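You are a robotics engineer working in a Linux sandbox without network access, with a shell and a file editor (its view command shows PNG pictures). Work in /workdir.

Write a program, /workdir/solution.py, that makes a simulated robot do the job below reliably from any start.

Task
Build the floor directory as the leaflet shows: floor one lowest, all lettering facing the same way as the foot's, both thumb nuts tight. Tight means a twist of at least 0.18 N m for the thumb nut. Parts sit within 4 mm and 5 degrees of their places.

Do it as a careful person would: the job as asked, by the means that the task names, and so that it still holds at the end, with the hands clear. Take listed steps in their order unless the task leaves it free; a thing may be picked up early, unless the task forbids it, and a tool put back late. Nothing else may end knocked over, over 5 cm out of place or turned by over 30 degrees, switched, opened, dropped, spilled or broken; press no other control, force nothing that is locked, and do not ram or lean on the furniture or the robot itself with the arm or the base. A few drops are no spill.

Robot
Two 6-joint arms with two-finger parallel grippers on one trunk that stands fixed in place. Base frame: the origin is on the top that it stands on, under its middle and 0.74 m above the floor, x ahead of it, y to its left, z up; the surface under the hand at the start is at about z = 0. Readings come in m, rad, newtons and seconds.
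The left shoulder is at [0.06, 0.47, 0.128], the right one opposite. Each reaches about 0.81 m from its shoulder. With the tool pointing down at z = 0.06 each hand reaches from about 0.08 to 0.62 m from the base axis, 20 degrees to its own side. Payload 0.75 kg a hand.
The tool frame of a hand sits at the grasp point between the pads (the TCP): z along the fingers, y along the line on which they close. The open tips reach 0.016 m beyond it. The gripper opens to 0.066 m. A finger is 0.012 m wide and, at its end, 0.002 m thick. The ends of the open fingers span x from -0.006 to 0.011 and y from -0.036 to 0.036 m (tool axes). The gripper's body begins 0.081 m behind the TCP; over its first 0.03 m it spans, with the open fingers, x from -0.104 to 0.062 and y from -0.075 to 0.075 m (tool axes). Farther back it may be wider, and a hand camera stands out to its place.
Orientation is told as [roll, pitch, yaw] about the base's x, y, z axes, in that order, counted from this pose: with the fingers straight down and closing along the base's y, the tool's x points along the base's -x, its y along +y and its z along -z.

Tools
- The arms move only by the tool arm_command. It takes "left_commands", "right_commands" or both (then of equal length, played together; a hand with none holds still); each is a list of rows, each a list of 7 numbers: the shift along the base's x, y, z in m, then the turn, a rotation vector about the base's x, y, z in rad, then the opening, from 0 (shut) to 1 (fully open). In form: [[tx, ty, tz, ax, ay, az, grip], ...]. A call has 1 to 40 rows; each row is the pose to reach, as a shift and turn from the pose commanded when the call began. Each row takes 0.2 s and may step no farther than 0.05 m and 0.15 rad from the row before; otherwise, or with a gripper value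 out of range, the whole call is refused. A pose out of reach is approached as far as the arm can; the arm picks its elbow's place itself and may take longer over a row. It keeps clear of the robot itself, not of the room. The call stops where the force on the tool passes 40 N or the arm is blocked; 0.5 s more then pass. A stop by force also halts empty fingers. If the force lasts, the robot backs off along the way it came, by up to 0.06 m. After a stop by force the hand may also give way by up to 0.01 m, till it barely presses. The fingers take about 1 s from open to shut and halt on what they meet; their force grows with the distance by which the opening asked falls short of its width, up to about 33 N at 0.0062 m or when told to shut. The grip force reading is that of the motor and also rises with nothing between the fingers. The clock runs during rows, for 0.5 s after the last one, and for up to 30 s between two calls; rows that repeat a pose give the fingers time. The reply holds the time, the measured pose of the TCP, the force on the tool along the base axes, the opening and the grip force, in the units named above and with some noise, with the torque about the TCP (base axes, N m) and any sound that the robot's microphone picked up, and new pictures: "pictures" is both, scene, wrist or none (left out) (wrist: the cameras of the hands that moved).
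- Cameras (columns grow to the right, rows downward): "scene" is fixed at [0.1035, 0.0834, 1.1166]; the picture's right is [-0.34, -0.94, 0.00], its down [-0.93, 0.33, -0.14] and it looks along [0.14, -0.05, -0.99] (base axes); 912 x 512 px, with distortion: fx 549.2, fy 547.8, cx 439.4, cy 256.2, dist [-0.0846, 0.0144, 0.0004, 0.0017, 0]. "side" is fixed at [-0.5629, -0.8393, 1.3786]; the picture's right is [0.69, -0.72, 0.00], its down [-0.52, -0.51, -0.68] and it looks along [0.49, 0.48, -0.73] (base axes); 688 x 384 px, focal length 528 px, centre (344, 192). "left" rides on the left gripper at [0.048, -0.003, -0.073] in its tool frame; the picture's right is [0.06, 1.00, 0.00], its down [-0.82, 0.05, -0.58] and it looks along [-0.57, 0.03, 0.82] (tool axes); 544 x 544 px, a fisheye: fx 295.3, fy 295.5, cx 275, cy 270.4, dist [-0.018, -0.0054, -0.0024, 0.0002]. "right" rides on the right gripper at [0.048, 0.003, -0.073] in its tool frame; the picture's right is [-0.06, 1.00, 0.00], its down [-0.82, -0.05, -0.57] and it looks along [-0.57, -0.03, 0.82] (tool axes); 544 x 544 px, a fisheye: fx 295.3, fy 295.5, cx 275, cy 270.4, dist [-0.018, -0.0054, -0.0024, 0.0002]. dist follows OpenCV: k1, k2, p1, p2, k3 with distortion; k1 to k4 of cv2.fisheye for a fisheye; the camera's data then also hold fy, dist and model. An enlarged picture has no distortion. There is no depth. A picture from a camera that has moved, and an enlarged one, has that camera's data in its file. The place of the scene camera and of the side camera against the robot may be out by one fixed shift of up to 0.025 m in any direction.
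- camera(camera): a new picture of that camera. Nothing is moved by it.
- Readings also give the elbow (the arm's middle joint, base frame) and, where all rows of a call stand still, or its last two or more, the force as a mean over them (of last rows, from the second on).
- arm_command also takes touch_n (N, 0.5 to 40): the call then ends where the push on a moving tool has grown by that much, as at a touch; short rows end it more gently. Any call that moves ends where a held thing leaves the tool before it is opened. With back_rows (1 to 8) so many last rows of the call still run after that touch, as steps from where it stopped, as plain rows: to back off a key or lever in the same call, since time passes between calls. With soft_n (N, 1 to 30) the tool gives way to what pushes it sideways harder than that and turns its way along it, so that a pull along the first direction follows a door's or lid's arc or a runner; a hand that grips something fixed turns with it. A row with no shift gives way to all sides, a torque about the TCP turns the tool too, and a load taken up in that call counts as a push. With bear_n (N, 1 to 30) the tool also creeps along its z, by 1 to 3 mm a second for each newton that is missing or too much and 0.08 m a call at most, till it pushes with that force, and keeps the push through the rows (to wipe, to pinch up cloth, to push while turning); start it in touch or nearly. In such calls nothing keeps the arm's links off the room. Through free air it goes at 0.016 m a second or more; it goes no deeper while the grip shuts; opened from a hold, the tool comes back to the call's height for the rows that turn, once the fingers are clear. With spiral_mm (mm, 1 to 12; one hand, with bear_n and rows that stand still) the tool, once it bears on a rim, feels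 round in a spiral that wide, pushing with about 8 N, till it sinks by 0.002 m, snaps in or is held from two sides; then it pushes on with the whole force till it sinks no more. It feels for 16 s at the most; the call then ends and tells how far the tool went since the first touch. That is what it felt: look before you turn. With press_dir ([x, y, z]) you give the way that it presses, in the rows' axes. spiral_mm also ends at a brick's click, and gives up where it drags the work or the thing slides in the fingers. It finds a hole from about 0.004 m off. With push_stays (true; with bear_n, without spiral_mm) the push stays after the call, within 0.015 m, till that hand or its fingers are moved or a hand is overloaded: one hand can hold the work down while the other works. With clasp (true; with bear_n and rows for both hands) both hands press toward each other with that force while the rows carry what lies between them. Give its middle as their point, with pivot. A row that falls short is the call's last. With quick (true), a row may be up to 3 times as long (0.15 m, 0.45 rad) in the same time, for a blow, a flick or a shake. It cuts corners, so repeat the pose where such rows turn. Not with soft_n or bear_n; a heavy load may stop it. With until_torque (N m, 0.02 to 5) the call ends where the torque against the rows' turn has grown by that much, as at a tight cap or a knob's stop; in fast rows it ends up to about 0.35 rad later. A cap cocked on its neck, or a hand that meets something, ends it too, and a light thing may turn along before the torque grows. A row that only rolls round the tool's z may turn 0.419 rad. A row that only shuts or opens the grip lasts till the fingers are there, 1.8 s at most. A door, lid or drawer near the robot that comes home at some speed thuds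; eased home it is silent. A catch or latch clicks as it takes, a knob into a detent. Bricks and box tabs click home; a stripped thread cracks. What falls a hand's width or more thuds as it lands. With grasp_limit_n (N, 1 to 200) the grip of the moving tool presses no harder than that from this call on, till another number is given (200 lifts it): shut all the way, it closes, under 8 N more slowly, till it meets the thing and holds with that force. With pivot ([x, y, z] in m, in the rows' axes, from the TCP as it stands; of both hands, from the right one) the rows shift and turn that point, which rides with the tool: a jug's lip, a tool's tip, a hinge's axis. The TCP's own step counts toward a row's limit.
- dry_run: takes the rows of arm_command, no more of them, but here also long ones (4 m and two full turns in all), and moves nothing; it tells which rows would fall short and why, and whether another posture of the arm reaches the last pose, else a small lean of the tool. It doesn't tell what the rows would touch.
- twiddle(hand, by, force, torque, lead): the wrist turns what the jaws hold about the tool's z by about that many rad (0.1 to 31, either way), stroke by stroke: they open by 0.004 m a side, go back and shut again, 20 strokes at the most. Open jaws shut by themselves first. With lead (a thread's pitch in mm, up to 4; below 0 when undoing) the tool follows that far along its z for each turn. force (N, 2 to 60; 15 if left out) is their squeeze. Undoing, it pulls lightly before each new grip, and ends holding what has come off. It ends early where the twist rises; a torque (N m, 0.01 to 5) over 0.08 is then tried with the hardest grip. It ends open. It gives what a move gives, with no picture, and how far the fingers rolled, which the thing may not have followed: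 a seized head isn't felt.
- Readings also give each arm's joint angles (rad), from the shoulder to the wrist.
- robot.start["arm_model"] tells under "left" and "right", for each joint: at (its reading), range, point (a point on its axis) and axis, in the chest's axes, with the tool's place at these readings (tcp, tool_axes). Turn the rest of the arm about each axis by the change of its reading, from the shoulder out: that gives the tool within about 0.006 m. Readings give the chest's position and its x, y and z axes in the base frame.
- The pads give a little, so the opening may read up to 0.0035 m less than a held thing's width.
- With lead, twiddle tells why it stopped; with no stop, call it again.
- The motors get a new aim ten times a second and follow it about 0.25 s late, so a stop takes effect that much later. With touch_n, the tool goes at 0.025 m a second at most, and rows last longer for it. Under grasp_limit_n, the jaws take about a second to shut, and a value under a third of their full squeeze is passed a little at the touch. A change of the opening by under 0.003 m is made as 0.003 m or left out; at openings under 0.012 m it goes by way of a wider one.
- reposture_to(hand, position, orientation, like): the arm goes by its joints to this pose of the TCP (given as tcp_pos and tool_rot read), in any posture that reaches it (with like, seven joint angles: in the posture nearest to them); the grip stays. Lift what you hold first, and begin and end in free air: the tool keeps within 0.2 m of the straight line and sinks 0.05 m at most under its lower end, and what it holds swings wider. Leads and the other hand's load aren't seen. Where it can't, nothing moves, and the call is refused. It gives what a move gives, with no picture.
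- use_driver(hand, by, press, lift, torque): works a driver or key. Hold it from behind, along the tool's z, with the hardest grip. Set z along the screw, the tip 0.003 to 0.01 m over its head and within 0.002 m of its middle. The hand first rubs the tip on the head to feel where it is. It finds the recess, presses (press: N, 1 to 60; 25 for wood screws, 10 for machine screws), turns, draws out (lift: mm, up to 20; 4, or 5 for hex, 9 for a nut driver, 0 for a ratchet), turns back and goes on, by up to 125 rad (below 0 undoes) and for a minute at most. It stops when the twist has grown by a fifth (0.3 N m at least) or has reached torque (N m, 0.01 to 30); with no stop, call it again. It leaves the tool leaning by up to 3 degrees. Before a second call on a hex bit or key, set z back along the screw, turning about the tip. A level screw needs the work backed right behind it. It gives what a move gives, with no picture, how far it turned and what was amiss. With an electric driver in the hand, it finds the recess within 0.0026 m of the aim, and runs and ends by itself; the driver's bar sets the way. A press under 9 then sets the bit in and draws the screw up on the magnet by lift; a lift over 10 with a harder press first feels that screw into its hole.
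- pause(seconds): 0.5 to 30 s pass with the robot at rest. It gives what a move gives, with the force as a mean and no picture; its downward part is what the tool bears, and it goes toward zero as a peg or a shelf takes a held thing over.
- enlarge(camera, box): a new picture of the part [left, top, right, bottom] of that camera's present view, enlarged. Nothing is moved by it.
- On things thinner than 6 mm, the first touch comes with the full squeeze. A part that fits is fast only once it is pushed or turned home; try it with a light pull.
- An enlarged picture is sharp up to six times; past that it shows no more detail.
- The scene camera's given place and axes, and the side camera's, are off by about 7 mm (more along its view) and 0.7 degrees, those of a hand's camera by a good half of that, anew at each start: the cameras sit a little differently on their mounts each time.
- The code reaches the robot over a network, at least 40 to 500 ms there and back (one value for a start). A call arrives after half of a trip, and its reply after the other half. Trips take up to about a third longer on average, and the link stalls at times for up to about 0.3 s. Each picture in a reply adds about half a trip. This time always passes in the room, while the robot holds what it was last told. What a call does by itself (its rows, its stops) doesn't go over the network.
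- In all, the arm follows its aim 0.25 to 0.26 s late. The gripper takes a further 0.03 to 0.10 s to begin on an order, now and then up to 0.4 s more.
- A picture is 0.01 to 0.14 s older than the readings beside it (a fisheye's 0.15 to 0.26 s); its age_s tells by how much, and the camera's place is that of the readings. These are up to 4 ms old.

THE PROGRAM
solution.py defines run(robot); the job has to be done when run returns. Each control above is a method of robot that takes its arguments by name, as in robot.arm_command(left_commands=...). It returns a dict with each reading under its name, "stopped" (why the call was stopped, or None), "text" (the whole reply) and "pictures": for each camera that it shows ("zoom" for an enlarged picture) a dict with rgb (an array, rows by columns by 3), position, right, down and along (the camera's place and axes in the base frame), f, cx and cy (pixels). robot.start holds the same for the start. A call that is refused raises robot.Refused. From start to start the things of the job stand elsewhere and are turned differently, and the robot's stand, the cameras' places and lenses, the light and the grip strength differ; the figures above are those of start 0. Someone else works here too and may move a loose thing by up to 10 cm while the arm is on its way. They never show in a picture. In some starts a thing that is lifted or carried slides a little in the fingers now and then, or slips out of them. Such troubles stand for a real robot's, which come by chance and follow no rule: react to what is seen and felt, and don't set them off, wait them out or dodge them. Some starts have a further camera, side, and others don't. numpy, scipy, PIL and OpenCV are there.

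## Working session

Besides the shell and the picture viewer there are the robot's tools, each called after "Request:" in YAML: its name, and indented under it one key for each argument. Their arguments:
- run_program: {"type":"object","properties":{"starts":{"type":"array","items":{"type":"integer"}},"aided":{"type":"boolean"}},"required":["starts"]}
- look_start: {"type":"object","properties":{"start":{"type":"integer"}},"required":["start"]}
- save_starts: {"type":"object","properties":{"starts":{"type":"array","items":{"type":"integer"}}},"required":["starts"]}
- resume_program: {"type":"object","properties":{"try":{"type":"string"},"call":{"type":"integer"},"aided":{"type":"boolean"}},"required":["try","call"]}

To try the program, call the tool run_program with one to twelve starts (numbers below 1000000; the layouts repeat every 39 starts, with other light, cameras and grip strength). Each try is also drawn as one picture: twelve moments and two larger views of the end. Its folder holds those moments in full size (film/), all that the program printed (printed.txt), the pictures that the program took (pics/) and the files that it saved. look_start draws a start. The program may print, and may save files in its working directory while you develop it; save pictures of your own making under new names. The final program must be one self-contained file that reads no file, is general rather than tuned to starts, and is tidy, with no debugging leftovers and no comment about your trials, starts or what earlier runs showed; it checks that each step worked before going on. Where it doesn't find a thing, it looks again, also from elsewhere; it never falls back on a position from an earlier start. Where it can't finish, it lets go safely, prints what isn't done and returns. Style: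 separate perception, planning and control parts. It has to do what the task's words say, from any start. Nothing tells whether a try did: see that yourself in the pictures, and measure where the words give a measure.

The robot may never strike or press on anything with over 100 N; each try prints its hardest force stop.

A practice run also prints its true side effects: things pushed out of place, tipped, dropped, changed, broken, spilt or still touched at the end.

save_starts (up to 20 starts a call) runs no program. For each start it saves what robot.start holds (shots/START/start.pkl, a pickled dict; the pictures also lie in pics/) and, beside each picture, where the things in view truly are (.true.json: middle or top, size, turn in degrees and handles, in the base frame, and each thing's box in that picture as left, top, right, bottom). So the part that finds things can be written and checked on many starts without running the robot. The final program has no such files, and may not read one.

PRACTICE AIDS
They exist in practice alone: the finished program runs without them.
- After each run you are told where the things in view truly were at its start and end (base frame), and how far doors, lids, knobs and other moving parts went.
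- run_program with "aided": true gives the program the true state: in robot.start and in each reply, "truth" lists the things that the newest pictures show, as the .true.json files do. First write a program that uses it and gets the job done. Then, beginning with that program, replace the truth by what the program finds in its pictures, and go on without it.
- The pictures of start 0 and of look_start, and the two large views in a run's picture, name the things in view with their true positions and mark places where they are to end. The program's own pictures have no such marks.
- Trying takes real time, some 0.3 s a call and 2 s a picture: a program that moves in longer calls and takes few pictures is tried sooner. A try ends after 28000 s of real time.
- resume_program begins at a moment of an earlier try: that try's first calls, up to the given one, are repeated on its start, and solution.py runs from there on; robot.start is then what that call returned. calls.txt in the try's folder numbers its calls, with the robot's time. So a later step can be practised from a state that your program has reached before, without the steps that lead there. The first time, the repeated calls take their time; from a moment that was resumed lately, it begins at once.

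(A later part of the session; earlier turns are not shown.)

```bash
cd /workdir && cat src/c_fit.py | sed -n 100,252p; sed -n 1,75p src/d_parts.py
```

```text
    def solid(self, x0, x1, y0, y1, z0, z1):
        self.solids.append((np.vstack([np.eye(3), -np.eye(3)]), np.array([x1, y1, z1, -x0, -y0, -z0])))
        return self

    def block(self, x0, x1, y0, y1, z0, z1, pose=np.eye(4)):
        low, high = np.array([x0, y0, z0]), np.array([x1, y1, z1])
        self.blocks.append((pose @ shift(*(low + high) / 2), (high - low) / 2))
        return self

    def box(self, x0, x1, y0, y1, z0, z1, bottom=True):
        self.rectangle(x0, x1, y0, y1, z1)
        if bottom:
            self.rectangle(x0, x1, y0, y1, z0)
        for x, y in itertools.product((x0, x1), (y0, y1)):
            self.line((x, y, z0), (x, y, z1))
        return self.solid(x0, x1, y0, y1, z0, z1)

    def rod(self, radius, z0, z1):
        """An upright cylinder round the z axis; the lines of its outline depend on the viewpoint."""
        self.rods.append((np.eye(4), radius, z0, z1))
        angle = np.arange(16) * np.pi / 8
        sides = np.vstack([np.c_[np.cos(angle), np.sin(angle), 0 * angle], EZ, -EZ])
        self.solids.append((sides, np.r_[np.full(16, 0.98 * radius), z1, -z0]))
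        return self

    def add(self, other, pose):
        rotation, origin = pose[:3, :3], pose[:3, 3]
        self.lines += [(apply(pose, points), directions @ rotation.T) for points, directions in other.lines]
        self.rods += [(pose @ rod[0], *rod[1:]) for rod in other.rods]
        self.solids += [(normals @ rotation.T, limits + normals @ rotation.T @ origin) for normals, limits in other.solids]
        return self

    def edges_from(self, eye):
        """Points on the edges, their directions and the number of their line, for an eye in this frame."""
        lines = list(self.lines)
        for pose, radius, z0, z1 in self.rods:
            x, y, _ = apply(inverse(pose), eye)
            if np.hypot(x, y) > 1.2 * radius:
                for angle in np.arctan2(y, x) + np.array([-1, 1]) * np.arccos(radius / np.hypot(x, y)):
                    ends = [(radius * np.cos(angle), radius * np.sin(angle), z) for z in (z0, z1)]
                    lines += Shape().line(*apply(pose, ends)).lines
        numbers = np.concatenate([np.full(len(points), k) for k, (points, _) in enumerate(lines)])
        return np.vstack([p for p, _ in lines]), np.vstack([d for _, d in lines]), numbers

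    def hides(self, eye, points, grow=-0.00005):
        """Which of the points lie behind or inside this shape, seen from the eye (all in this frame)."""
        hidden = np.zeros(len(points), bool)
        rays = points - eye
        for normals, limits in self.solids:
            room = limits + grow - normals @ eye
            rate = rays @ normals.T
            at = room / np.where(np.abs(rate) < 1e-12, 1e-12, rate)
            enter = np.where(rate < -1e-12, at, 0).max(1)
            leave = np.where(rate >= -1e-12, at, 1).min(1)
            hidden |= np.maximum(enter, 0) < np.minimum(leave, 1)
        return hidden


class Fit:
    """Lays a shape's edges on a picture's edges. The shape is expected at the pose guess (camera frame),
    give or take a small move with the covariance doubt; hidden(points) tells what lies behind other things.
    Results: pose, x and cov (the move, in units of the doubt), count (edge points in view), match (the
    share of them that was found) and score."""

    NOISE, BEVEL = 2.0, 0.0002

    def __init__(self, view, shape, guess, doubt, hidden=None, starts=30, spacing=5):
        self.view, self.shape, self.guess, self.hidden, self.spacing = view, shape, guess, hidden, spacing
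        self.root, self.x, self.cov = np.linalg.cholesky(doubt), np.zeros(6), np.eye(6)
        for reach, tries in ((None, starts), (9, min(starts, 8)), (4, 1)):
            if not self._measure(reach):
                self.count, self.match, self.score = 0, 0.0, 0.0
                break
            self._settle(tries)
        self.pose = self.place(self.x)

    def place(self, x):
        return self.guess @ small_move(self.root @ x)

    @staticmethod
    def outline(view, shape, pose, hidden, spacing):
        """Evenly spaced points on the edges that should be seen, with their pixels, normals and line numbers."""
        eye = inverse(pose)[:3, 3]
        points, directions, numbers = shape.edges_from(eye)
        seen = apply(pose, points)
        keep = view.shows(seen)
        points, directions, numbers, seen = points[keep], directions[keep], numbers[keep], seen[keep]
        pixels = view.project(seen)
        if len(points):
            step = np.r_[0, np.linalg.norm(np.diff(pixels, axis=0), axis=1) * (np.diff(numbers) == 0)]
            keep = np.diff(np.floor(np.cumsum(step) / spacing), prepend=0) > 0
            keep[keep] = ~shape.hides(eye, points[keep])
            if hidden and keep.any():
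                keep[keep] = ~hidden(seen[keep])
            points, directions, pixels, numbers = points[keep], directions[keep], pixels[keep], numbers[keep]
        along = view.project(apply(pose, points + 1e-4 * directions)) - pixels
        along /= np.linalg.norm(along, axis=1, keepdims=True) + 1e-12
        return points, pixels, along[:, ::-1] * (1, -1), numbers

    def _measure(self, reach):
        """Linearise the edges' motion about x and collect the picture's edges near them."""
        pose = self.place(self.x)
        points, pixels, normals, self.numbers = self.outline(self.view, self.shape, pose, self.hidden, self.spacing)
        self.count = len(points)
        if self.count < 6:
            return False
        moved = np.array([self.view.project(apply(self.place(self.x + 0.01 * e), points)) for e in np.eye(6)])
        self.slope = ((moved - pixels) * normals).sum(-1).T / 0.01
        self.reach = reach or int(np.clip(3 * np.percentile(np.linalg.norm(self.slope, axis=1), 80), 6, 80))
        self.offset, self.strength = self.view.edges_across(pixels, normals, self.reach)
        self.bevel = np.hypot(0.25, self.BEVEL * self.view.focal[0] / np.linalg.norm(apply(pose, points), axis=1).mean())
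        return True

    def _support(self, moves, blur):
        """For trial moves of x: each point's best edge, as its support (0 to 1) and its offset."""
        gap = self.offset[None] - (moves @ self.slope.T)[..., None]
        support = self.strength[None] * np.exp(-0.5 * np.minimum((gap / blur) ** 2, 60))
        best = support.argmax(-1)
        return support.max(-1), self.offset[np.arange(self.count)[None], best]

    def _settle(self, tries):
        """Climb from several starts, with ever less blur, and keep the best summit."""
        moves = np.zeros((1, 6))
        if tries > 1:
            typical = np.sqrt((self.slope ** 2).sum(1).mean())
            pool = np.random.default_rng(0).normal(size=(16 * tries, 6)) * min(1.2, self.reach / (2.5 * typical))
            every = slice(None, None, 1 + self.count // 200)
            gap = self.offset[None, every] - (pool @ self.slope[every].T)[..., None]
            rough = (self.strength[None, every] / (1 + (gap / (self.reach / 8)) ** 2)).max(-1).sum(1)
            moves = np.vstack([moves, pool[np.argsort(-rough)[:tries]]])
        for stage, blur in enumerate(np.geomspace(max(self.reach / 5, 1.5), 1.0, 12 if tries > 1 else 6)):
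            support, target = self._support(moves, blur)
            if stage in (4, 8) and len(moves) > 4:
                keep = np.argsort(-support.sum(1))[:max(4, len(moves) // 3)]
                moves, support, target = moves[keep], support[keep], target[keep]
            trust = support / max(self.NOISE, blur) ** 2
            normal = (self.slope.T[None] * trust[:, None]) @ self.slope + np.eye(6)
            moves = np.linalg.solve(normal, ((trust * target) @ self.slope - self.x)[..., None])[..., 0]
        support, target = self._support(moves, 1.2)
        scores = support.sum(1) - ((self.x + moves) ** 2).sum(1)
        best = int(scores.argmax())
        self.score, self.match = float(scores[best]), float((support[best] > 0.2).mean())
        self.x = self.x + (moves[best] if tries > 1 else self._weigh(support[best] / self.NOISE ** 2, target[best]))

    def _weigh(self, trust, target):
        """The last move. An edge is rounded, so a whole line may show a little to one side, however long it is."""
        lines = (self.numbers == np.unique(self.numbers)[:, None]) * trust
        shared = (lines @ self.slope).T / (lines.sum(1) + self.bevel ** -2)
        self.cov = np.linalg.inv((self.slope.T * trust) @ self.slope - shared @ lines @ self.slope + np.eye(6))
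        return self.cov @ ((trust * target) @ self.slope - shared @ lines @ target - self.x)


# ======================================================================================================
# Perception: the shapes of the parts and of the hand
# ======================================================================================================
# Each part's frame lies under its middle, x along its length, z up; lettering faces its -y.
# A post's x points out of its groove.

SOCKET_X, SOCKET_HALF, SOCKET_FLOOR, FOOT_TOP = 0.108, 0.0104, 0.008, 0.036
POST_LENGTH, STUD_TIP, POST_HALF, GROOVE_HALF = 0.211, 0.2334, 0.010, 0.0037
HOLDER_X, HOLDER_FLOOR, HOLDER_TOP = 0.035, 0.006, 0.030
SLAT_HALF, SLAT_HEIGHT, THICKNESS = 0.104, 0.026, 0.006
PLATE_HALF, PLATE_HEIGHT = 0.075, 0.045
RAIL_THICKNESS, RAIL_HEIGHT = 0.010, 0.020
NUT_RADIUS, NUT_HEIGHT, THREAD_LENGTH, THREAD_PITCH = 0.0133, 0.018, 0.006, 0.001
RACK_FLOOR, RACK_SLOTS = 0.006, np.arange(8) * 0.03 - 0.105
CARD_HALF, CARD_DEPTH, CARD_RIDGE = 0.21, 0.0965, np.array([0, 0.0375, 0.265])
POST_TOP = SOCKET_FLOOR + POST_LENGTH
FLOOR_COLOURS = ("red", "orange", "yellow", "green", "blue", "purple", "grey")


def foot_shape():
    shape = Shape().box(-0.14, 0.14, -0.0547, 0.0547, 0, SOCKET_FLOOR)
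    shape.box(-0.13, 0.13, -0.02, 0.02, SOCKET_FLOOR, FOOT_TOP)
    for x in (-SOCKET_X, SOCKET_X):
        shape.rectangle(x - SOCKET_HALF, x + SOCKET_HALF, -SOCKET_HALF, SOCKET_HALF, FOOT_TOP)
    return shape.block(-0.14, 0.14, -0.055, 0.055, 0, SOCKET_FLOOR).block(-0.13, 0.13, -0.02, 0.02, 0, FOOT_TOP)


def post_shape():
    h, groove, back = POST_HALF, GROOVE_HALF, POST_HALF - 0.007
    corners = [(-h, -h), (h, -h), (h, -groove), (back, -groove), (back, groove), (h, groove), (h, h), (-h, h)]
    shape = Shape().outline(corners, POST_LENGTH).outline(corners, 0)
    for x, y in corners:
        shape.line((x, y, 0), (x, y, POST_LENGTH))
    shape.solid(-h, back, -h, h, 0, POST_LENGTH)
    shape.solid(-h, h, groove, h, 0, POST_LENGTH).solid(-h, h, -h, -groove, 0, POST_LENGTH)
    shape.block(-h, h, -h, h, 0, POST_LENGTH).block(-0.003, 0.003, -0.003, 0.003, POST_LENGTH, STUD_TIP)
    return shape.rod(0.003, POST_LENGTH, STUD_TIP - 0.001).ring(0, 0, STUD_TIP, 0.002)


def board_shape(half, height):
    shape = Shape().box(-half + 0.0002, half - 0.0002, -0.00285, 0.00285, 0.0001, height - 0.0001)
    return shape.block(-half, half, -THICKNESS / 2, THICKNESS / 2, 0, height)


def rail_shape():
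    shape = Shape().box(-0.126, 0.126, -0.0129, 0.0129, 0, RAIL_THICKNESS)
    shape.box(-0.0798, 0.0798, -0.0076, 0.0076, RAIL_THICKNESS, RAIL_HEIGHT)
    shape.rectangle(-0.0762, 0.0762, -0.004, 0.004, RAIL_HEIGHT).block(-0.126, 0.126, -0.013, 0.013, 0, RAIL_HEIGHT)
    return shape.ring(-SOCKET_X, 0, RAIL_THICKNESS, 0.004).ring(SOCKET_X, 0, RAIL_THICKNESS, 0.004)


def nut_shape():
    shape = Shape().rod(NUT_RADIUS, 0.006, NUT_HEIGHT).rod(0.0073, 0, 0.006)
    shape.ring(0, 0, NUT_HEIGHT, NUT_RADIUS).ring(0, 0, 0.006, NUT_RADIUS)
    shape.block(-0.0125, 0.0125, -0.0125, 0.0125, 0, NUT_HEIGHT)
    return shape.ring(0, 0, 0, 0.0073).ring(0, 0, NUT_HEIGHT, 0.0031)


def rack_shape():
    shape = Shape().box(-0.085, 0.085, -0.125, 0.125, 0, RACK_FLOOR)
    walls = np.r_[-0.125, np.c_[RACK_SLOTS - 0.004, RACK_SLOTS + 0.004].ravel(), 0.125].reshape(-1, 2)
    for x, (y0, y1) in itertools.product((-0.062, 0.062), walls):
        shape.box(x - 0.007, x + 0.007, y0, y1, RACK_FLOOR, 0.014, bottom=False)
    return shape.block(-0.085, 0.085, -0.125, 0.125, 0, 0.014)


def full_rack_shape():
    """The rack before it is known which board stands where."""
    shape = Shape().box(-0.085, 0.085, -0.125, 0.125, 0, RACK_FLOOR).block(-0.104, 0.104, -0.125, 0.125, 0, 0.051)
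    for y in RACK_SLOTS[1:-1]:
        shape.add(board_shape(SLAT_HALF, SLAT_HEIGHT), shift(0, y, RACK_FLOOR))
    return shape


def holder_shape(full=False):
```

```bash
cd /workdir && grep -E "^ +32 " runs/035_start203/log.txt | grep "second post" | cut -c18-120 | awk 'NR<=8 || NR>=36'; python3 - <<'EOF'
from PIL import Image
import glob
print(sorted(glob.glob('runs/035_start203/pics/*'))[:50:1][-24:])
EOF
cat dev/hooks.py | head -120
```

```text
 right second post n=212 m=0.85 |x|=0.7 [ 0.4  0.2 -1. ] [-0.1 -0.2  0. ]
 right second post n=151 m=0.89 |x|=0.5 [ 0.1 -0.4 -0.4] [-0.2  0.1  0.2]
 right second post n=158 m=0.83 |x|=0.5 [-0.4 -0.  -0.6] [0.1 0.2 0.1]
 right second post n=232 m=0.56 |x|=0.5 [-0.1  0.4 -0.5] [ 0.2 -0.1  0.2]
 right second post n=213 m=0.86 |x|=3.4 [-0.4  0.1 -1.4] [-0.2  3.8 -0.1]
 right second post n=153 m=0.88 |x|=3.4 [-0.1  0.3 -0.7] [3.8 0.2 0.1]
 right second post n=160 m=0.81 |x|=3.4 [ 0.3  0.1 -0.6] [ 0.1 -3.8  0.2]
 right second post n=256 m=0.15 |x|=0.4 [-0.1  0.3  0.1] [-0.  -0.  -0.4]
 right second post n=189 m=0.17 |x|=2.3 [0.2 0.1 0.6] [-2.2 -0.1  2.5]
 right second post n=151 m=0.89 |x|=0.5 [ 0.  -0.5 -0.2] [-0.2  0.1  0.2]
['runs/035_start203/pics/033_zoom.json', 'runs/035_start203/pics/033_zoom.png', 'runs/035_start203/pics/036_zoom.json', 'runs/035_start203/pics/036_zoom.png', 'runs/035_start203/pics/038_zoom.json', 'runs/035_start203/pics/038_zoom.png', 'runs/035_start203/pics/039_zoom.json', 'runs/035_start203/pics/039_zoom.png', 'runs/035_start203/pics/042_right.json', 'runs/035_start203/pics/042_right.png', 'runs/035_start203/pics/044_right.json', 'runs/035_start203/pics/044_right.png', 'runs/035_start203/pics/050_right.json', 'runs/035_start203/pics/050_right.png', 'runs/035_start203/pics/051_scene.json', 'runs/035_start203/pics/051_scene.png',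 'runs/035_start203/pics/055_right.json', 'runs/035_start203/pics/055_right.png', 'runs/035_start203/pics/056_zoom.json', 'runs/035_start203/pics/056_zoom.png', 'runs/035_start203/pics/058_right.json', 'runs/035_start203/pics/058_right.png', 'runs/035_start203/pics/059_zoom.json', 'runs/035_start203/pics/059_zoom.png']


# ---- development hooks (not part of the final program) ----
import pickle,time,glob,io,os,sys,traceback
_SH={n:v for n,v in list(globals().items()) if isinstance(v,Shape)}
_G=globals(); _T0=time.time(); _LOG=open('log.txt','w',buffering=1); np.set_printoptions(precision=1,suppress=True,linewidth=220)
class _Rob:
    def __init__(s,r,n=0): s.r=r; s.start=r.start; s.Refused=r.Refused; s.n=n; s.t=r.start['time_s']; s.last=r.start; s.truth=None
    def __getattr__(s,n):
        def f(**k):
            if STOPAT and s.n>=STOPAT: raise RuntimeError('STOPAT')
            try: r=getattr(s.r,n)(**k)
            except s.Refused as e: s.n+=1; log('REFUSED',n,e); raise
            s.n+=1; s.t=r.get('time_s',s.t); s.last=r
            if r.get('truth'): s.truth=r['truth']
            if r.get('stopped') or n=='twiddle': log('STOP' if r.get('stopped') else 'CALL',n,r.get('stopped'),r['text'][:300].replace('\n',' | ') if n!='arm_command' else '')
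            for l in r['text'].split('\n'):
                if n in('arm_command','pause','reposture_to') and (VERBOSE or not l.startswith(('time_s','left_','right_','chest')) and 'joints allow' not in l): log('TEXT',l[:250])
            return r
        return f
def log(*a): print(f'{ROB.n:4d} {ROB.t:6.1f}',*a,file=_LOG)
class _P(pickle.Pickler):
    def persistent_id(s,o):
        if isinstance(o,_Rob): return 'ROB'
        if isinstance(o,Shape):
            for n,v in _SH.items():
                if v is o: return n
        if isinstance(o,type) and _G.get(o.__name__) is o and o.__module__==Shape.__module__: return o.__name__
class _U(pickle.Unpickler):
    def persistent_load(s,n): return ROB if n=='ROB' else _G[n]
def _vstate(s): return {k:v for k,v in s.__dict__.items() if k not in ('tone','logs')}
View.__getstate__=_vstate
def checkpoint(tag):
    for a in JOB.crew.arms.values(): a.reply={k:v for k,v in a.reply.items() if k!='pictures'}
    JOB.crew.views={k:v for k,v in JOB.crew.views.items() if 0}; tr=JOB.__dict__.pop('troubles')
    c=JOB.crew.survey.card; JOB.crew.survey.card=None if 'survey' in JOB.done else c
    _P(open(f'ck_{ROB.n:04d}_{ROB.t:.1f}.pkl','wb')).dump(JOB); JOB.crew.survey.card=c; JOB.troubles=tr; log('CHECKPOINT',tag,f'real {time.time()-_T0:.0f}')
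def _canvas(view): return (255*(view.rgb[...,::-1]/255)**.75).astype(np.uint8)
def _dots(im,px,color):
    for u in px: cv2.circle(im,(int(u[0]*16),int(u[1]*16)),11,color,-1,cv2.LINE_AA,4)
_fit=Eyes.fit
def _fit2(s,view,body,*a,**k):
    f=_fit(s,view,body,*a,**k)
    if not hasattr(view,'im'): view.im=_canvas(view); view.n=ROB.n
    if f.count: _dots(view.im,Fit.outline(view,f.shape,f.pose,f.hidden,7)[1],(0,255,0) if f.match>.6 else (0,0,255))
    cv2.imwrite(f'o_{view.n:04d}.jpg',view.im,[1,88]); m=f.root@f.x
    log(f'  fit {view.camera:5s} {body.name:11s} n={f.count:3d} m={f.match:.2f} |x|={norm(f.x):.1f}',m[:3]*1e3,m[3:]/DEG)
    return f
Eyes.fit=_fit2
def _wrap(cls,name,before=None,after=None):
    old=getattr(cls,name)
    def f(s,*a,**k):
        if before: before(s,*a,**k)
        r=old(s,*a,**k)
        if after: after(s,r,*a,**k)
        return r
    setattr(cls,name,f)
def _gs(g): return f'pad{apply(g.pose,PAD)*1e3} z{g.pose[:3,2].round(2).tolist()} x{g.pose[:3,0].round(1).tolist()}'
def _place(T): return f'{T[:3,3]*1e3} {turn_vector(T)/DEG}'
def _force(a): return np.array(a.reply.get(a.hand+'_ft_force',(0,0,0)))
_wrap(Crew,'close_on',lambda s,h,t,g,**k:log('CLOSE_ON',h,t.name,_gs(g)),lambda s,r,h,t,g,**k:log(' held',_gs(s.held(h)),'gap',round(s.arms[h].limb.gap*1e3,1)))
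_wrap(Crew,'travel',None,lambda s,r,h,q,*a,**k:log(' travel',h,s.arms[h].tool.pose[:3,3]*1e3,'err',difference(tool_at(h,q),s.arms[h].tool.pose)[:3]*1e3))
_wrap(Crew,'bring',None,lambda s,r,*a:(log('BROUGHT',r),checkpoint('brought')))
_wrap(Fitter,'measure',None,lambda s,r,*a,**k:log(' measured',_place(s.place()),'sd',(lambda J:np.sqrt(np.diag(J@s.world.belief.cov@J.T)))(s.world.belief.relation(s.thing,s.foot))*1e3,s.world.load(s.hand) and _gs(s.crew.held(s.hand))))
_wrap(Fitter,'hover',None,lambda s,r,p,pts,*a,**k:log(' hover',r,(apply(s.place(),pts)-apply(p,pts)).ravel()*1e3,'F',_force(s.arm)))
def _slid(s,r,*p,**k):
    d=difference(s.place(),p[-1]); log(' slide',d[:3]*1e3,d[3:]/DEG,'F',_force(s.arm))
    if PEEK: peek(s)
    if SNAP and s.thing.shape is not POST: s.crew.eyes.robot.enlarge(camera=s.watcher,box=s.crew.eyes._box(s.watcher,apply(s.foot.pose,(s.sights[:,None]+.02*BOX_CORNERS).reshape(-1,3))) or [40,40,500,500])
_wrap(Fitter,'slide',None,_slid)
_steps=Job.steps
def _steps2(s):
    for name,step in _steps(s):
        if name in s.done: continue
        log('STEP',name); yield name,step
        checkpoint('after '+name); 0
        if name==UNTIL: return
Job.steps=_steps2
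def peek(s):
    global log
    w=s.world; saved=pickle.loads(pickle.dumps([w.belief.cov]+[getattr(m,'local',getattr(m,'offset',None)) for m in w.belief.members])); L=log; log=lambda *a:None
    s.thing.loosen(spread(1,1.5)); l0=s.thing.local.copy(); s.crew.look(s.watcher,s.targets()+[s.thing],apply(s.foot.pose,boxes(s.sights,.03))); log=L
    if s.thing.shape is POST: c=POST_HALF*s.variant[1]; d=(apply(inverse(s.seat)@s.place(),c)-c-(0,0,.028))*1e3*(*-s.variant[1][:2],1)
    else: d=_place(s.place())
    log('   PEEK',d,'inhand',difference(s.thing.local,l0)[3:]/DEG)
    w.belief.cov=saved[0]
    for m,v in zip(w.belief.members,saved[1:]): setattr(m,'local' if hasattr(m,'local') else 'offset',v)
_wrap(Belief,'worst',None,lambda s,r,b,o,p:log('  worst',o.name,r*1e3))
def _rolled(a,r,ang,step,**k): ang>0 and log(f' roll {ang:.2f} q6 {a.limb.read[5]:.3f} lag {joints_for(a.hand,a.aim,a.limb.read)[5]-a.limb.read[5]:.3f} twist {a.twist():.2f} gap {a.limb.gap*1e3:.1f}',apply(a.tool.pose,NutFitter.GRIP)*1e3,[(x['centre'],x['yaw']) for x in ROB.truth or [] if x['name']=='thumb nut' and x['centre'][2]>.1])
_wrap(Arm,'roll',None,_rolled)
_wrap(NutFitter,'take_hold',None,lambda s,r,*a:log(' hold',apply(inverse(s.arm.tool.pose)@s.thing.pose,.0105*EZ)*1e3,f'height {s.height()*1e3:.1f} tilt {180-lean_of(s.arm.tool.pose)/DEG:.1f} force {a[2]}',apply(s.arm.tool.pose,s.GRIP)*1e3))
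_wrap(Eyes,'catch_up',None,lambda s,r,v,b:log('  CATCHUP',b.name,r))
_wrap(Fitter,'withdraw',lambda s:(log('WITHDRAW'),print('retry',s.thing.name,end='; ')))
_LAST=['']
def _tinit(s,m):
    if 'nowhere' in m and QUIT: raise RuntimeError(m)
    Exception.__init__(s,m); _LAST[0]=m; log('TROUBLE',m,[f.name for f in traceback.extract_stack()[-9:-1] if f.name not in ('f','__init__')])
Trouble.__init__=_tinit
_wrap(Recovery,'clear_up',lambda s,d,p:(log('RECOVER',[t.name for t in d]),print('; recover',_LAST[0][:50],ROB.n,end=' '),checkpoint('trouble')),lambda s,r,*a:log('RECOVERED'))
_wrap(Survey,'relocate',None,lambda s,r,v,t,reach:log(' RELOCATE',v.camera,t.name,r,_place(t.pose)))
_wrap(Survey,'orient',None,lambda s,r,v,t:r and log(' REORIENT',t.name))
_wrap(Survey,'slots_off',None,lambda s,r,v,t:r[1,3] and log(' SLOTS_OFF',r[1,3]))
_wrap(Survey,'lose',lambda s,t,o:log(' LOSE',t.name,o*1e3))
def _truth(p): return [(x['name'],(np.array(x['centre'])*1e3).round().tolist(),(np.array(x['size'])*1e3).round().tolist(),x.get('yaw')) for x in ROB.truth or [] if 'centre' in x and norm(np.array(x['centre'])-p)<.035]
def _mid(t): return apply(t.pose,middle_of(t.shape))
def _added(s,r,v):
    c=s.clues[-1][1]; cv2.imwrite(f'h_{ROB.n:04d}.png',np.uint8(np.clip(90+90*c,0,255))[::-1,::-1]); log('  clues',v.camera,len(s.clues[-1][2]))
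    _P(open(f'hv_{ROB.n:04d}.pkl','wb')).dump((s.world,s.thing,v))
_wrap(Hunt,"add",None,_added); START=int((os.path.basename(os.getcwd())+"_start0").split("_")[1][5:])
_wrap(Hunt,'add_close_up',None,lambda s,r,v:_P(open(f'hc_{ROB.n:04d}.pkl','wb')).dump((s.world,s.thing,v)))
_wrap(Hunt,'likeliest_axis',None,lambda s,r:log('  AXIS',r and (r[0]*1e3,r[1].round(2).tolist(),s.scores(r[0][None],r[1][None]).round(2).tolist())))
_wrap(Hunt,'fits_from',None,lambda s,r,p:log('  fit roll',[(f.count,round(f.match,2)) for f in r[0]],round(sum(f.score-.4*f.count for f in r[0])),apply(r[1],middle_of(s.shape))*1e3,r[1][2,:3].round(2).tolist()))
_wrap(Recovery,'track_down',None,lambda s,r,h:(log(' TRACKED',r,h.thing.name,_mid(h.thing)*1e3,'up',h.thing.pose[2,:3].round(2).tolist(),'yaw',round(yaw_of(h.thing.pose)/DEG),_truth(_mid(h.thing))),print('+' if r else '-',end=' ')))
_wrap(Transfer,'drag',None,lambda s,r:(log(' DRAG',r and (r[0],(s.thing.pose@r[1])[:3,2].round(2).tolist(),r[2]*1e3)),print('drag' if r else 'nodrag',end=' ')))
_wrap(Recovery,'is_there',None,lambda s,r,t:(log(' IS_THERE',r,t.name,t.parent.name,_place(t.local),_truth(_mid(t))),r and print('on',t.parent.name,end=' ')))
DROPS={}; _send=Arm.send; _ROWS=[0]
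def _send2(s,aims,*a,**k):
    t=s.world.load(s.hand); plan=t and DROPS.get(t.name)
    if not plan or k or s.opening>0: return _send(s,aims,*a,**k)
    if _ROWS[0]+len(aims)<plan[0]: _ROWS[0]+=len(aims); return _send(s,aims,*a,**k)
```

```bash
cd /workdir && cat src/l_crew.py
```

```text
# ======================================================================================================
# Control: skills of the two arms and their cameras
# ======================================================================================================

IN_FINGERS = spread((1.5, 0.2, 1.5), (2, 1.5, 0.7))
SLIDE = spread((2, 0.05, 2), (0.7, 1.5, 0.2))


def corners_of(thing):
    return np.vstack([apply(thing.pose @ pose, half * BOX_CORNERS) for pose, half in thing.shape.blocks])


class Crew:
    """Travels, looks, picks up, hands over and lets go."""

    def __init__(self, robot):
        self.world = World(robot.start)
        self.eyes = Eyes(robot, self.world)
        self.survey = Survey(self.world, self.eyes)
        self.arms = {hand: Arm(robot, self.world, hand) for hand in HANDS}
        self.widths, self.views, self.homes, self.tight, self.shunned = {}, {}, {}, set(), []

    def travel(self, hand, goal, opening=None, ask=True):
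        """Move to joint angles by a free way; the other arm makes room if need be and ask allows it."""
        arm, world = self.arms[hand], self.world
        arm.regain_aim()
        gap = max(arm.limb.gap, opening or 0)
        for last_chance in (not ask, True):
            room = Room(world, hand, gap)
            crowded = room.clearance(goal) < min(0.07, Room(world, hand, gap, alone=True).clearance(goal) - 0.001)
            route = None if crowded and not last_chance else Route(room, arm.limb.joints, goal).find()
            if route or last_chance:
                break
            self.park(other_hand(hand), ask=False)
        if not route:
            raise NoWay(f"no free way for the {hand} arm")
        arm.opening = arm.opening if opening is None else opening
        arm.follow(route[1:])
        if not arm.aim_known:
            arm.regain_aim()
            arm.follow(route[-1:])

    def go(self, hand, tool, opening=None, ask=True):
        goal = posture(hand, tool)
        self.travel(hand, self.arms[hand].joints_at(tool) if goal is None else goal, opening, ask)

    def park(self, hand, ask=True):
        if norm(difference(parking_pose(hand), self.arms[hand].tool.pose)) > 0.03:
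            self.go(hand, parking_pose(hand), ask=ask)

    def watch(self, hand, points, distance, wish, keep_off=()):
        """Bring an empty hand's camera to where it shows the points; False if there is no such place."""
        joints = viewpoint(self.world, self.eyes, hand, points, distance, wish, keep_off)
        with contextlib.suppress(NoWay):
            if joints is not None:
                self.travel(hand, joints, OPENING, ask=False)
                return True
        return False

    def look(self, camera, things, points=None):
        """Take a picture and fit these things in turn; tells for each what Eyes.sight does."""
        self.views[camera] = self.eyes.picture(camera, points)
        return [self.eyes.sight(self.views[camera], thing) for thing in things]

    def holder_of(self, thing):
        return next((hand for hand in HANDS if self.world.load(hand) is thing), None)

    def held(self, hand):
        return Grasp(inverse(self.world.load(hand).local), self.widths[hand], 0.0)

    def grips(self, hand):
        """Whether the fingers stand as wide as what they should hold."""
        return -0.0045 < self.arms[hand].limb.gap - self.widths[hand] < 0.003

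    def close_on(self, hand, thing, grasp, ask=True):
        """Approach a thing by sight and shut the fingers on it."""
        arm, support = self.arms[hand], thing.parent if thing.parent in self.world.things else None
        self.go(hand, backed(thing.pose @ grasp.pose, HOVER), open_gap(grasp.width), ask)
        for distance in (0.02, 0.0):
            view = self.eyes.picture(hand)
            if support:
                self.eyes.sight(view, support, loaded=True)
            if self.eyes.sight(view, thing) is False:
                raise Lost(thing)
            if support and support.shape is RACK and self.survey.slots_off(view, support)[1, 3]:
                raise Lost(support)
            arm.line(backed(thing.pose @ grasp.pose, distance), pace=0.4)
        arm.settle(thing.pose @ grasp.pose, [PAD], across=0.0015, height=0.002, tries=2)
        arm.grip(0)
        if not grasp.width - 0.0045 < arm.limb.gap < grasp.width + 0.0015:
            self.let_go(hand, grasp.width)
            raise Lost(thing)
        if support:
            self.homes[thing] = thing.attachment()
        # The fingers centre the thing and square it up; along their faces it stays where it was seen.
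        slip = difference(inverse(arm.tool.pose) @ thing.pose @ grasp.pose, np.eye(4)) * (1, 0, 1, 0, 1, 0)
        thing.attach(arm.tool, small_move(slip) @ inverse(grasp.pose), IN_FINGERS, pivot=grasp.pose @ shift(*PAD))
        self.widths[hand] = grasp.width

    def let_go(self, hand, width, retreat=None):
        arm = self.arms[hand]
        arm.grip(open_gap(width))
        arm.line(backed(arm.tool.pose, 0.05) if retreat is None else retreat, rest=0)

    def pick(self, hand, thing, grasp):
        self.close_on(hand, thing, grasp)
        arm = self.arms[hand]
        arm.line(raised(arm.tool.pose, LIFT), pace=0.3)
        self.get_clear(hand)
        self.look(hand, [thing])

    def get_clear(self, hand):
        """Lift a load, or draw an empty hand back, from whatever it is near."""
        arm, room, loaded = self.arms[hand], Room(self.world, hand, alone=True), self.world.load(hand)
        with contextlib.suppress(NoWay):
            for _ in range(12 if loaded else 2):
                if room.clearance(arm.limb.joints) < 0.003:
                    arm.line(raised(arm.tool.pose, 0.02) if loaded else backed(arm.tool.pose, 0.02), pace=0.25, free=False)

    def hand_over(self, giver, thing, grasp, pose):
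        width = self.widths[giver]
        self.go(giver, pose @ inverse(thing.local))
        thing.loosen(SLIDE)
        self.close_on(other_hand(giver), thing, grasp, ask=False)
        self.let_go(giver, width)

    def set_down(self, hand, thing, pose):
        arm = self.arms[hand]
        self.go(hand, raised(pose, LIFT) @ inverse(thing.local))
        thing.loosen(SLIDE)
        self.look(hand, [thing])
        arm.settle(raised(pose, 0.006) @ inverse(thing.local), [PAD], across=0.003, height=0.001, tries=2)
        arm.line(raised(pose, -0.001) @ inverse(thing.local), pace=0.15, free=False)
        thing.attach(None, pose, spread((2.5, 2.5, 0.4), (0.1, 0.1, 3)), pivot=frame(pose[:3, :3].T))
        self.let_go(hand, self.widths[hand])

    def drag(self, thing, transfer):
        """Draw a part that can't be picked up where it lies into the open. It has to be found again after that."""
        plan = None if thing.parent else transfer.drag()
        if plan is None:
            raise Trouble(f"no way to pick up the {thing.name}")
        hand, touch, move = plan
        arm, step = self.arms[hand], min(corners_of(thing)[:, 2].min(), 0.008)
        self.go(hand, backed(thing.pose @ touch, HOVER), 0.0)
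        self.look(hand, [thing])
        tool = thing.pose @ touch
        arm.settle(raised(tool, 0.008), [TIP], 0.002, 0.002, tries=2)
        arm.line(raised(tool, -0.004), pace=0.15, free=False)
        thing.local = shift(*move) @ thing.local
        arm.line(shift(*move) @ raised(tool, -0.004 - step), pace=0.2, free=False)
        arm.line(raised(arm.tool.pose, LIFT))
        raise Lost(thing)

    def centre(self, mating):
        """Draw a built part into its place: the open fingers stand where it ought to be, and close lightly."""
        hand, grasp, variant = mating.easiest()
        self.go(hand, mating.tools(variant, grasp)[0], open_gap(grasp.width))
        self.look(hand, [mating.thing])
        self.arms[hand].settle(mating.foot.pose @ mating.seat(variant) @ grasp.pose, [PAD], across=0.0007, tries=6)
        self.arms[hand].grip(0, LIGHT_GRIP)
        self.let_go(hand, grasp.width)

    def bring(self, thing, mating):
        """Get a thing into a hand that can mate it; gives the hand and the variant of the mating."""
        transfer = Transfer(self.world, thing, mating)
        for _ in range(8):
            hand = self.holder_of(thing)
            if hand is None:
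                hand, grasp = transfer.pick(thing.pose, self.shunned) or self.drag(thing, transfer)
                self.shunned.append((hand, grasp))
                self.pick(hand, thing, grasp)
                self.shunned = []
            held = self.held(hand)
            cost, variant = mating.options(hand, [held])[0]
            if cost < np.inf and cost <= transfer.change_cost(hand, held) + 3:
                return hand, variant
            spot = transfer.relay(hand, held) if thing.shape is NUT and held.pose[2, 2] < -0.6 else None
            meeting = transfer.handover(hand, held) if spot is None else None
            if spot is not None:
                self.set_down(hand, thing, spot)
            elif meeting:
                self.hand_over(hand, thing, *meeting)
            elif cost < np.inf:
                return hand, variant
            else:
                break
        raise Trouble(f"no fit grasp on the {thing.name}")


class Recovery:
    """After a trouble: frees the hands, and finds again whatever is no longer where it was."""

    SPOTS = [(x, y) for x in (0.15, 0.32, 0.5) for y in (-0.48, -0.24, 0, 0.24, 0.48)]
    FALLEN = spread(2, 1.5)

    def __init__(self, crew):
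        self.crew, self.world, self.eyes, self.survey = crew, crew.world, crew.eyes, crew.survey

    def clear_up(self, doubted, landings):
        """Doubted is a list of things that were missed; landings(thing) tells where on the foot one may have landed."""
        for hand in HANDS:
            self.free(hand)
        self.survey.follow_moves(self.eyes.picture("scene"))
        self.park()
        missed = self.survey.follow_moves(self.eyes.picture("scene")) + doubted + self.survey.astray()
        for support in dict.fromkeys(thing.base() for thing in missed if thing.base().shape not in LOOSE_PARTS):
            self.follow(support)
        for part in dict.fromkeys(thing for thing in missed if thing.shape in LOOSE_PARTS):
            if self.crew.holder_of(part):
                self.find_in_hand(part)
            else:
                self.find_fallen(part, landings(part))

    def park(self):
        for hand in HANDS:
            self.crew.park(hand)

    def free(self, hand):
        """Notice a load that is gone, open an empty hand, and get clear of the work."""
        arm = self.crew.arms[hand]
        arm.call("pause", seconds=1.0)
        if self.world.load(hand) and not self.crew.grips(hand):
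            self.survey.lose(self.world.load(hand), self.world.load(hand).pose[:3, 3])
        with contextlib.suppress(Stopped):
            if not self.world.load(hand) and arm.opening < arm.limb.gap + 0.002 < OPENING:
                arm.grip(open_gap(arm.limb.gap))
        with contextlib.suppress(Stopped):
            self.crew.get_clear(hand)

    def put_away(self, hand):
        """Set a hand's load down on the table, and park the hand."""
        self.free(hand)
        if self.world.load(hand):
            place = resting_place(self.world, hand, self.crew.held(hand))
            if place is None:
                raise NoWay(f"no room to set the {self.world.load(hand).name} down")
            self.crew.set_down(hand, self.world.load(hand), place)
        self.crew.park(hand)

    def follow(self, support):
        """Find the foot, the rack or the holder where it was, or pushed elsewhere."""
        was = support.attachment()
        for number, view in enumerate(self.views(support.pose[:3, 3])):
            reach = 0.25 if number < 3 else 2.0
            if self.eyes.sight(view, support, loaded=True, least=0.7) or self.survey.relocate(view, support, reach):
                hand = self.look_closely(support, dipping(60))
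                if not hand or self.eyes.sight(self.eyes.picture(hand), support, loaded=True) is not False:
                    return
                support.attach(*was)
        raise Trouble(f"the {support.name} is nowhere to be seen")

    def find_in_hand(self, part):
        view = self.eyes.picture(self.crew.holder_of(part))
        swings = [part.pivot @ frame(rot_y(angle * DEG)) @ inverse(part.pivot) for angle in range(-90, 91, 10)]
        part.loosen(Eyes.SLIPPED)
        part.local = part.local @ self.eyes.likeliest(view, part, swings)
        self.eyes.sight(view, part)

    def find_fallen(self, part, landings):
        """Look for a part on its last support and in its place on the foot, if it was last near these; then anywhere."""
        origin, homes = part.pose[:3, 3], self.crew.homes
        hunt, views = Hunt(self.world, part, origin), self.views(origin)
        hunt.add(next(views))
        if part.parent:
            homes[part] = part.attachment()
        for place in ([homes[part]] if part in homes else []) + landings:
            part.attach(*place)
            if norm((part.pose[:3, 3] - origin)[:2]) < 0.1 and self.is_there(part):
                return
        self.survey.lose(part, origin)
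        for view in views:
            hunt.add(view)
            if self.track_down(hunt):
                return
            self.survey.lose(part, origin)
        raise Trouble(f"the {part.name} is nowhere to be seen")

    def is_there(self, part):
        """Whether a close look shows a part on its support."""
        hand = self.look_closely(part, facing(part.parent.pose[:3, 1]))
        if not hand:
            return False
        view = self.eyes.picture(hand)
        self.eyes.sight(view, part.parent, loaded=True)
        part.loosen(Eyes.SLACK.get(part.parent.shape, spread((1, 1, 2), 0.5)))
        seen = self.eyes.sight(self.eyes.picture(hand, corners_of(part)), part, least=0.7)
        return bool(seen) and shows_its_colour(self.world, view, part)

    def track_down(self, hunt):
        """Look from two sides at the likeliest spot; True if the part is there."""
        part, rough, rays = hunt.thing, hunt.likeliest_axis(), []
        if rough is None:
            return False
        part.attach(None, hunt.poses(*rough)[0], self.FALLEN)
        for _ in range(2):
            hand = self.look_closely(part, from_elsewhere(rays, rough[1] * (part.shape is not NUT)))
            if hand:
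                hunt.add(self.eyes.picture(hand))
                view = self.eyes.picture(hand, boxes(corners_of(part), 0.012))
                hunt.add_close_up(view)
                rays.append(unit(rough[0] - self.world.cameras[hand].pose[:3, 3]))
        axis = hunt.likeliest_axis() if rays else None
        pose = hunt.best_pose(axis) if axis and norm(axis[0] - rough[0]) < 0.04 else None
        if pose is None:
            return False
        part.attach(None, pose, self.FALLEN, shift(*middle_of(part.shape)))
        self.eyes.sight(view, part)
        self.survey.orient(view, part)
        part.local = raised(part.local, max(-corners_of(part)[:, 2].min(), 0))
        return True

    def views(self, origin):
        """Pictures of the table, first round a point, then ever farther off."""
        self.park()
        yield self.eyes.picture("scene")
        farther = sorted(self.SPOTS, key=lambda spot: norm(spot - origin[:2]))
        for number, spot in enumerate([origin[:2]] * 2 + farther):
            points = (*spot, 0) + BOX_CORNERS * (0.1, 0.1, 0)
            for hand in self.empty_hands(spot)[::-1 if number == 1 else 1]:
                if self.crew.watch(hand, points, 0.36, dipping(70)):
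                    yield self.eyes.picture(hand)
                    break

    def empty_hands(self, spot):
        hands = [hand for hand in HANDS if not self.world.load(hand)]
        return sorted(hands, key=lambda hand: norm(SHOULDER[hand][:2] - spot[:2]))

    def look_closely(self, thing, wish):
        """Bring a hand's camera close to a thing; gives the hand, or None."""
        points = corners_of(thing) + 0.001 * EZ
        return next((hand for hand in self.empty_hands(points.mean(0)) if self.crew.watch(hand, points, 0.24, wish)), None)
```

```bash
cd /workdir && sed -n 1,198p src/m_fitter.py
```

```text
# ======================================================================================================
# Control: carrying out the matings
# ======================================================================================================

class Fitter:
    """One hand takes its load through a mating while the other one's camera watches. Each kind of mating tells
    what there is to watch (outlook), what the load is aimed at (targets), and makes attempts to get it in."""

    def __init__(self, crew, mating):
        self.crew, self.world, self.mating, self.thing, self.foot = crew, crew.world, mating, mating.thing, mating.foot
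        self.hand, self.variant = self.fetch()
        self.arm, self.watcher = crew.arms[self.hand], other_hand(self.hand)
        self.start, self.seat = mating.path(self.variant)[0], mating.seat(self.variant)
        self.sights, self.distance, self.wish = self.outlook()

    def fetch(self):
        return self.crew.bring(self.thing, self.mating)

    def work(self):
        self.crew.survey.follow_moves(self.crew.eyes.picture("scene"))
        self.crew.go(self.hand, self.tool_for(self.start))
        self.post_watcher()
        for _ in range(5):
            self.thing.loosen(SLIDE)
            self.measure()
            if self.thing.shape in LETTERING and self.crew.survey.orient(self.crew.views[self.watcher], self.thing):
                raise Trouble(f"the {self.thing.name} is held the wrong way round")
            with contextlib.suppress(Stopped, Lost):
                if self.attempt() and self.is_in():
                    break
            self.withdraw()
        else:
            raise Trouble(f"the {self.thing.name} does not go into its place")
        self.release()
        if self.crew.look(self.watcher, [self.foot, self.thing])[1] is False:
            raise Lost(self.thing)

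    def tool_for(self, pose):
        return self.mating.anchor(self.variant) @ pose @ inverse(self.thing.local)

    def place(self):
        """The load's pose in the foot's frame."""
        return inverse(self.mating.anchor(self.variant)) @ self.thing.pose

    def postures(self):
        tools = self.mating.tools(self.variant, self.crew.held(self.hand))
        return [q for q in (posture(self.hand, tool) for tool in tools) if q is not None]

    def watch(self, wish):
        return self.crew.watch(self.watcher, apply(self.foot.pose, self.sights), self.distance, wish, self.postures())

    def post_watcher(self):
        if not self.watch(self.wish):
            self.crew.park(self.watcher, ask=False)
            self.watcher = "scene"

    def measure(self):
        """Both cameras find the load and what it is aimed at. The hand sees a board edge-on, so there it comes second."""
        box = np.vstack([apply(self.foot.pose, boxes(self.sights, 0.03)), self.thing.pose[:3, 3]])
        looks = [(self.hand, None), (self.watcher, box)][::-1 if self.thing.shape in BOARDS else 1]
        found = np.array([self.crew.look(camera, self.targets() + [self.thing], points) for camera, points in looks], bool)
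        if not found[:, :-1].any():
            raise Lost(self.foot)
        if not found[:, -1].any():
            raise Lost(self.thing)

    def pin_down(self, points, limit):
        """Measure, and once more from the side if that leaves a point of the load in doubt along one line."""
        self.measure()
        doubt = max((self.world.belief.worst(self.thing, self.target_near(point), point) for point in points), key=norm)
        if norm(doubt) > limit and self.watcher in HANDS:
            front = self.world.limbs[self.watcher].joints
            if self.watch(lambda ray: 0.3 * self.wish(ray) + 10 * (ray @ unit(doubt)) ** 2):
                self.measure()
                self.crew.travel(self.watcher, front, ask=False)

    def target_near(self, point):
        return min(self.targets(), key=lambda target: norm((target.pose[:3, 3] - apply(self.thing.pose, point))[:2]))

    def hover(self, pose, points, across=0.001, height=0.002):
        """Come to rest in free air with these points of the load in their places."""
        return self.arm.settle(self.tool_for(pose), apply(self.thing.local, points), across, height, tries=8)

    def slide(self, *poses, pace=0.12):
        """Move in touch with the work; gives by how much the load stays above the last pose."""
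        self.arm.line(*[self.tool_for(pose) for pose in poses], pace=pace, free=False, rest=1)
        return self.place()[2, 3] - poses[-1][2, 3]

    def press(self, pose):
        """Slide to a pose, and aim lower if the arm's friction keeps the load above it."""
        high = self.slide(pose)
        if high > 0.0015:
            self.slide(raised(pose, -min(high, 0.004)))
        return self.place()[2, 3] - pose[2, 3]

    def off(self, pose, points):
        """Look, after a touch that may have turned the load in the fingers, how far its points lie from a pose's."""
        self.thing.loosen(spread(1.2, (2, 3, 1)))
        self.measure()
        return apply(self.place(), points) - apply(pose, points)

    def is_in(self):
        place = inverse(self.mating.anchor(self.variant)) @ self.foot.pose @ self.mating.entered(self.variant)
        return (np.abs(self.off(place, self.ENDS)) < self.TOLERANCE).all()

    def withdraw(self):
        self.slide(raised(self.place(), max(self.start[2, 3] - self.place()[2, 3], 0.002)), pace=0.25)
        self.arm.regain_aim()
        self.thing.loosen(spread(1.2, (2, 3, 1)))
        if not self.crew.grips(self.hand):
            raise Lost(self.thing)
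        self.arm.line(self.tool_for(self.start))

    def release(self):
        self.thing.attach(self.foot, self.mating.entered(self.variant), self.PLAY)
        self.crew.let_go(self.hand, self.crew.widths[self.hand], self.mating.retreat(self.arm.tool.pose))


class PostFitter(Fitter):
    PLAY, ENDS, TOLERANCE = spread((0.4, 0.4, 0.3), (0.3, 0.3, 1)), [0.02 * EZ], (0.004, 0.004, 0.007)

    def outlook(self):
        return boxes([(self.seat[0, 3], 0, FOOT_TOP + 0.006)], (0.0125, 0.0125, 0.005)), 0.2, dipping(35)

    def targets(self):
        return [self.foot]

    def attempt(self):
        stage, lean, inset = functools.partial(self.mating.stage, self.variant), self.mating.LEAN, self.mating.INSET
        corner = [POST_HALF * self.variant[1]]
        self.hover(stage(lean, inset, -0.005), corner, 0.002)
        self.pin_down(corner, 0.0012)
        self.hover(stage(lean, inset, 0.0015), corner, 0.0025, 0.001)
        self.press(stage(lean, 0.001, 0.004))
        self.press(stage(lean, -0.006, 0.0075))
        for share, depth in ((0.7, 0.009), (0.35, 0.012), (0, 0.016)):
            if self.press(stage(share * lean, -0.008, depth)) > 0.006:
                return False
        self.slide(stage(0, -0.002, 0.021))
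        return self.press(raised(self.seat, -0.001)) < 0.004


class SlatFitter(Fitter):
    PLAY, ENDS, TOLERANCE = spread((0.8, 0.5, 0.5), (1, 0.2, 0.2)), along_x((-SLAT_HALF, SLAT_HALF), 0, 0), (0.005, 0.005, 0.01)

    def outlook(self):
        sights = boxes(along_x((-0.095, 0.095), 0, POST_TOP + 0.02), (0.002, 0.012, 0.015))
        return sights, 0.22, looking(self.foot.pose[:3, 1] - 0.5 * EZ)

    def targets(self):
        return self.mating.posts()

    def attempt(self):
        stage, roll, inset = functools.partial(self.mating.stage, self.variant), self.mating.ROLL, self.mating.INSET
        ends, entered = self.ENDS, shift(z=POST_TOP - 0.014)
        self.hover(stage(roll, inset, -0.026), ends)
        self.pin_down(ends, 0.0013)
        self.hover(stage(roll, inset, -0.003), ends, 0.0008)
        self.press(stage(roll, inset, 0.003))
        if self.press(stage(roll, -0.002, 0.0045)) > 0.0045:
            return False
        self.slide(stage(0.6 * roll, -0.003, 0.007))
        self.slide(stage(0.25 * roll, -0.003, 0.01), entered)
        if (np.abs(self.off(entered, ends)) > (0.005, 0.004, 0.007)).any():
            return False
        self.slide(raised(self.seat, 0.004), pace=0.3)
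        return self.press(raised(self.seat, -0.001)) < 0.005


class RailFitter(Fitter):
    PLAY, ENDS, TOLERANCE = spread((0.8, 0.8, 0.3), (0.5, 0.2, 0.3)), along_x((-SOCKET_X, SOCKET_X), 0, 0), (0.004, 0.004, 0.006)

    def outlook(self):
        sights = boxes(along_x((-SOCKET_X, SOCKET_X), 0, POST_TOP + 0.015), (0.012, 0.012, 0.01))
        return sights, 0.22, looking(self.foot.pose[:3, 1] - 0.4 * EZ)

    def targets(self):
        return self.mating.posts()

    def attempt(self):
        holes, entered = self.ENDS, raised(self.seat, 0.011)
        self.hover(raised(self.seat, 0.03), holes)
        self.pin_down(holes, 0.001)
        self.hover(raised(self.seat, 0.024), holes, 0.0008, 0.0012)
        self.press(entered)
        if (np.abs(self.off(entered, holes)) > (0.004, 0.004, 0.006)).any():
            return False
        return self.press(raised(self.seat, -0.001)) < 0.004


class NutFitter(Fitter):
    """Slips a nut over its stud, and screws it down with strokes of the wrist until the twist has risen."""

    GRIP, OPEN, TIGHT, ROLLS = np.array([0.0008, 0, 0.012]), 0.038, 0.29, np.linspace(-2.5, 2.5, 21)
    PLAY, ENDS, TOLERANCE = spread((1, 1, 0.3), 0.3), [np.zeros(3)], (0.004, 0.004, 0.003)

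    def outlook(self):
        return boxes([self.seat[:3, 3] + 0.018 * EZ], (0.006, 0.006, 0.012)), 0.17, dipping(15)
```

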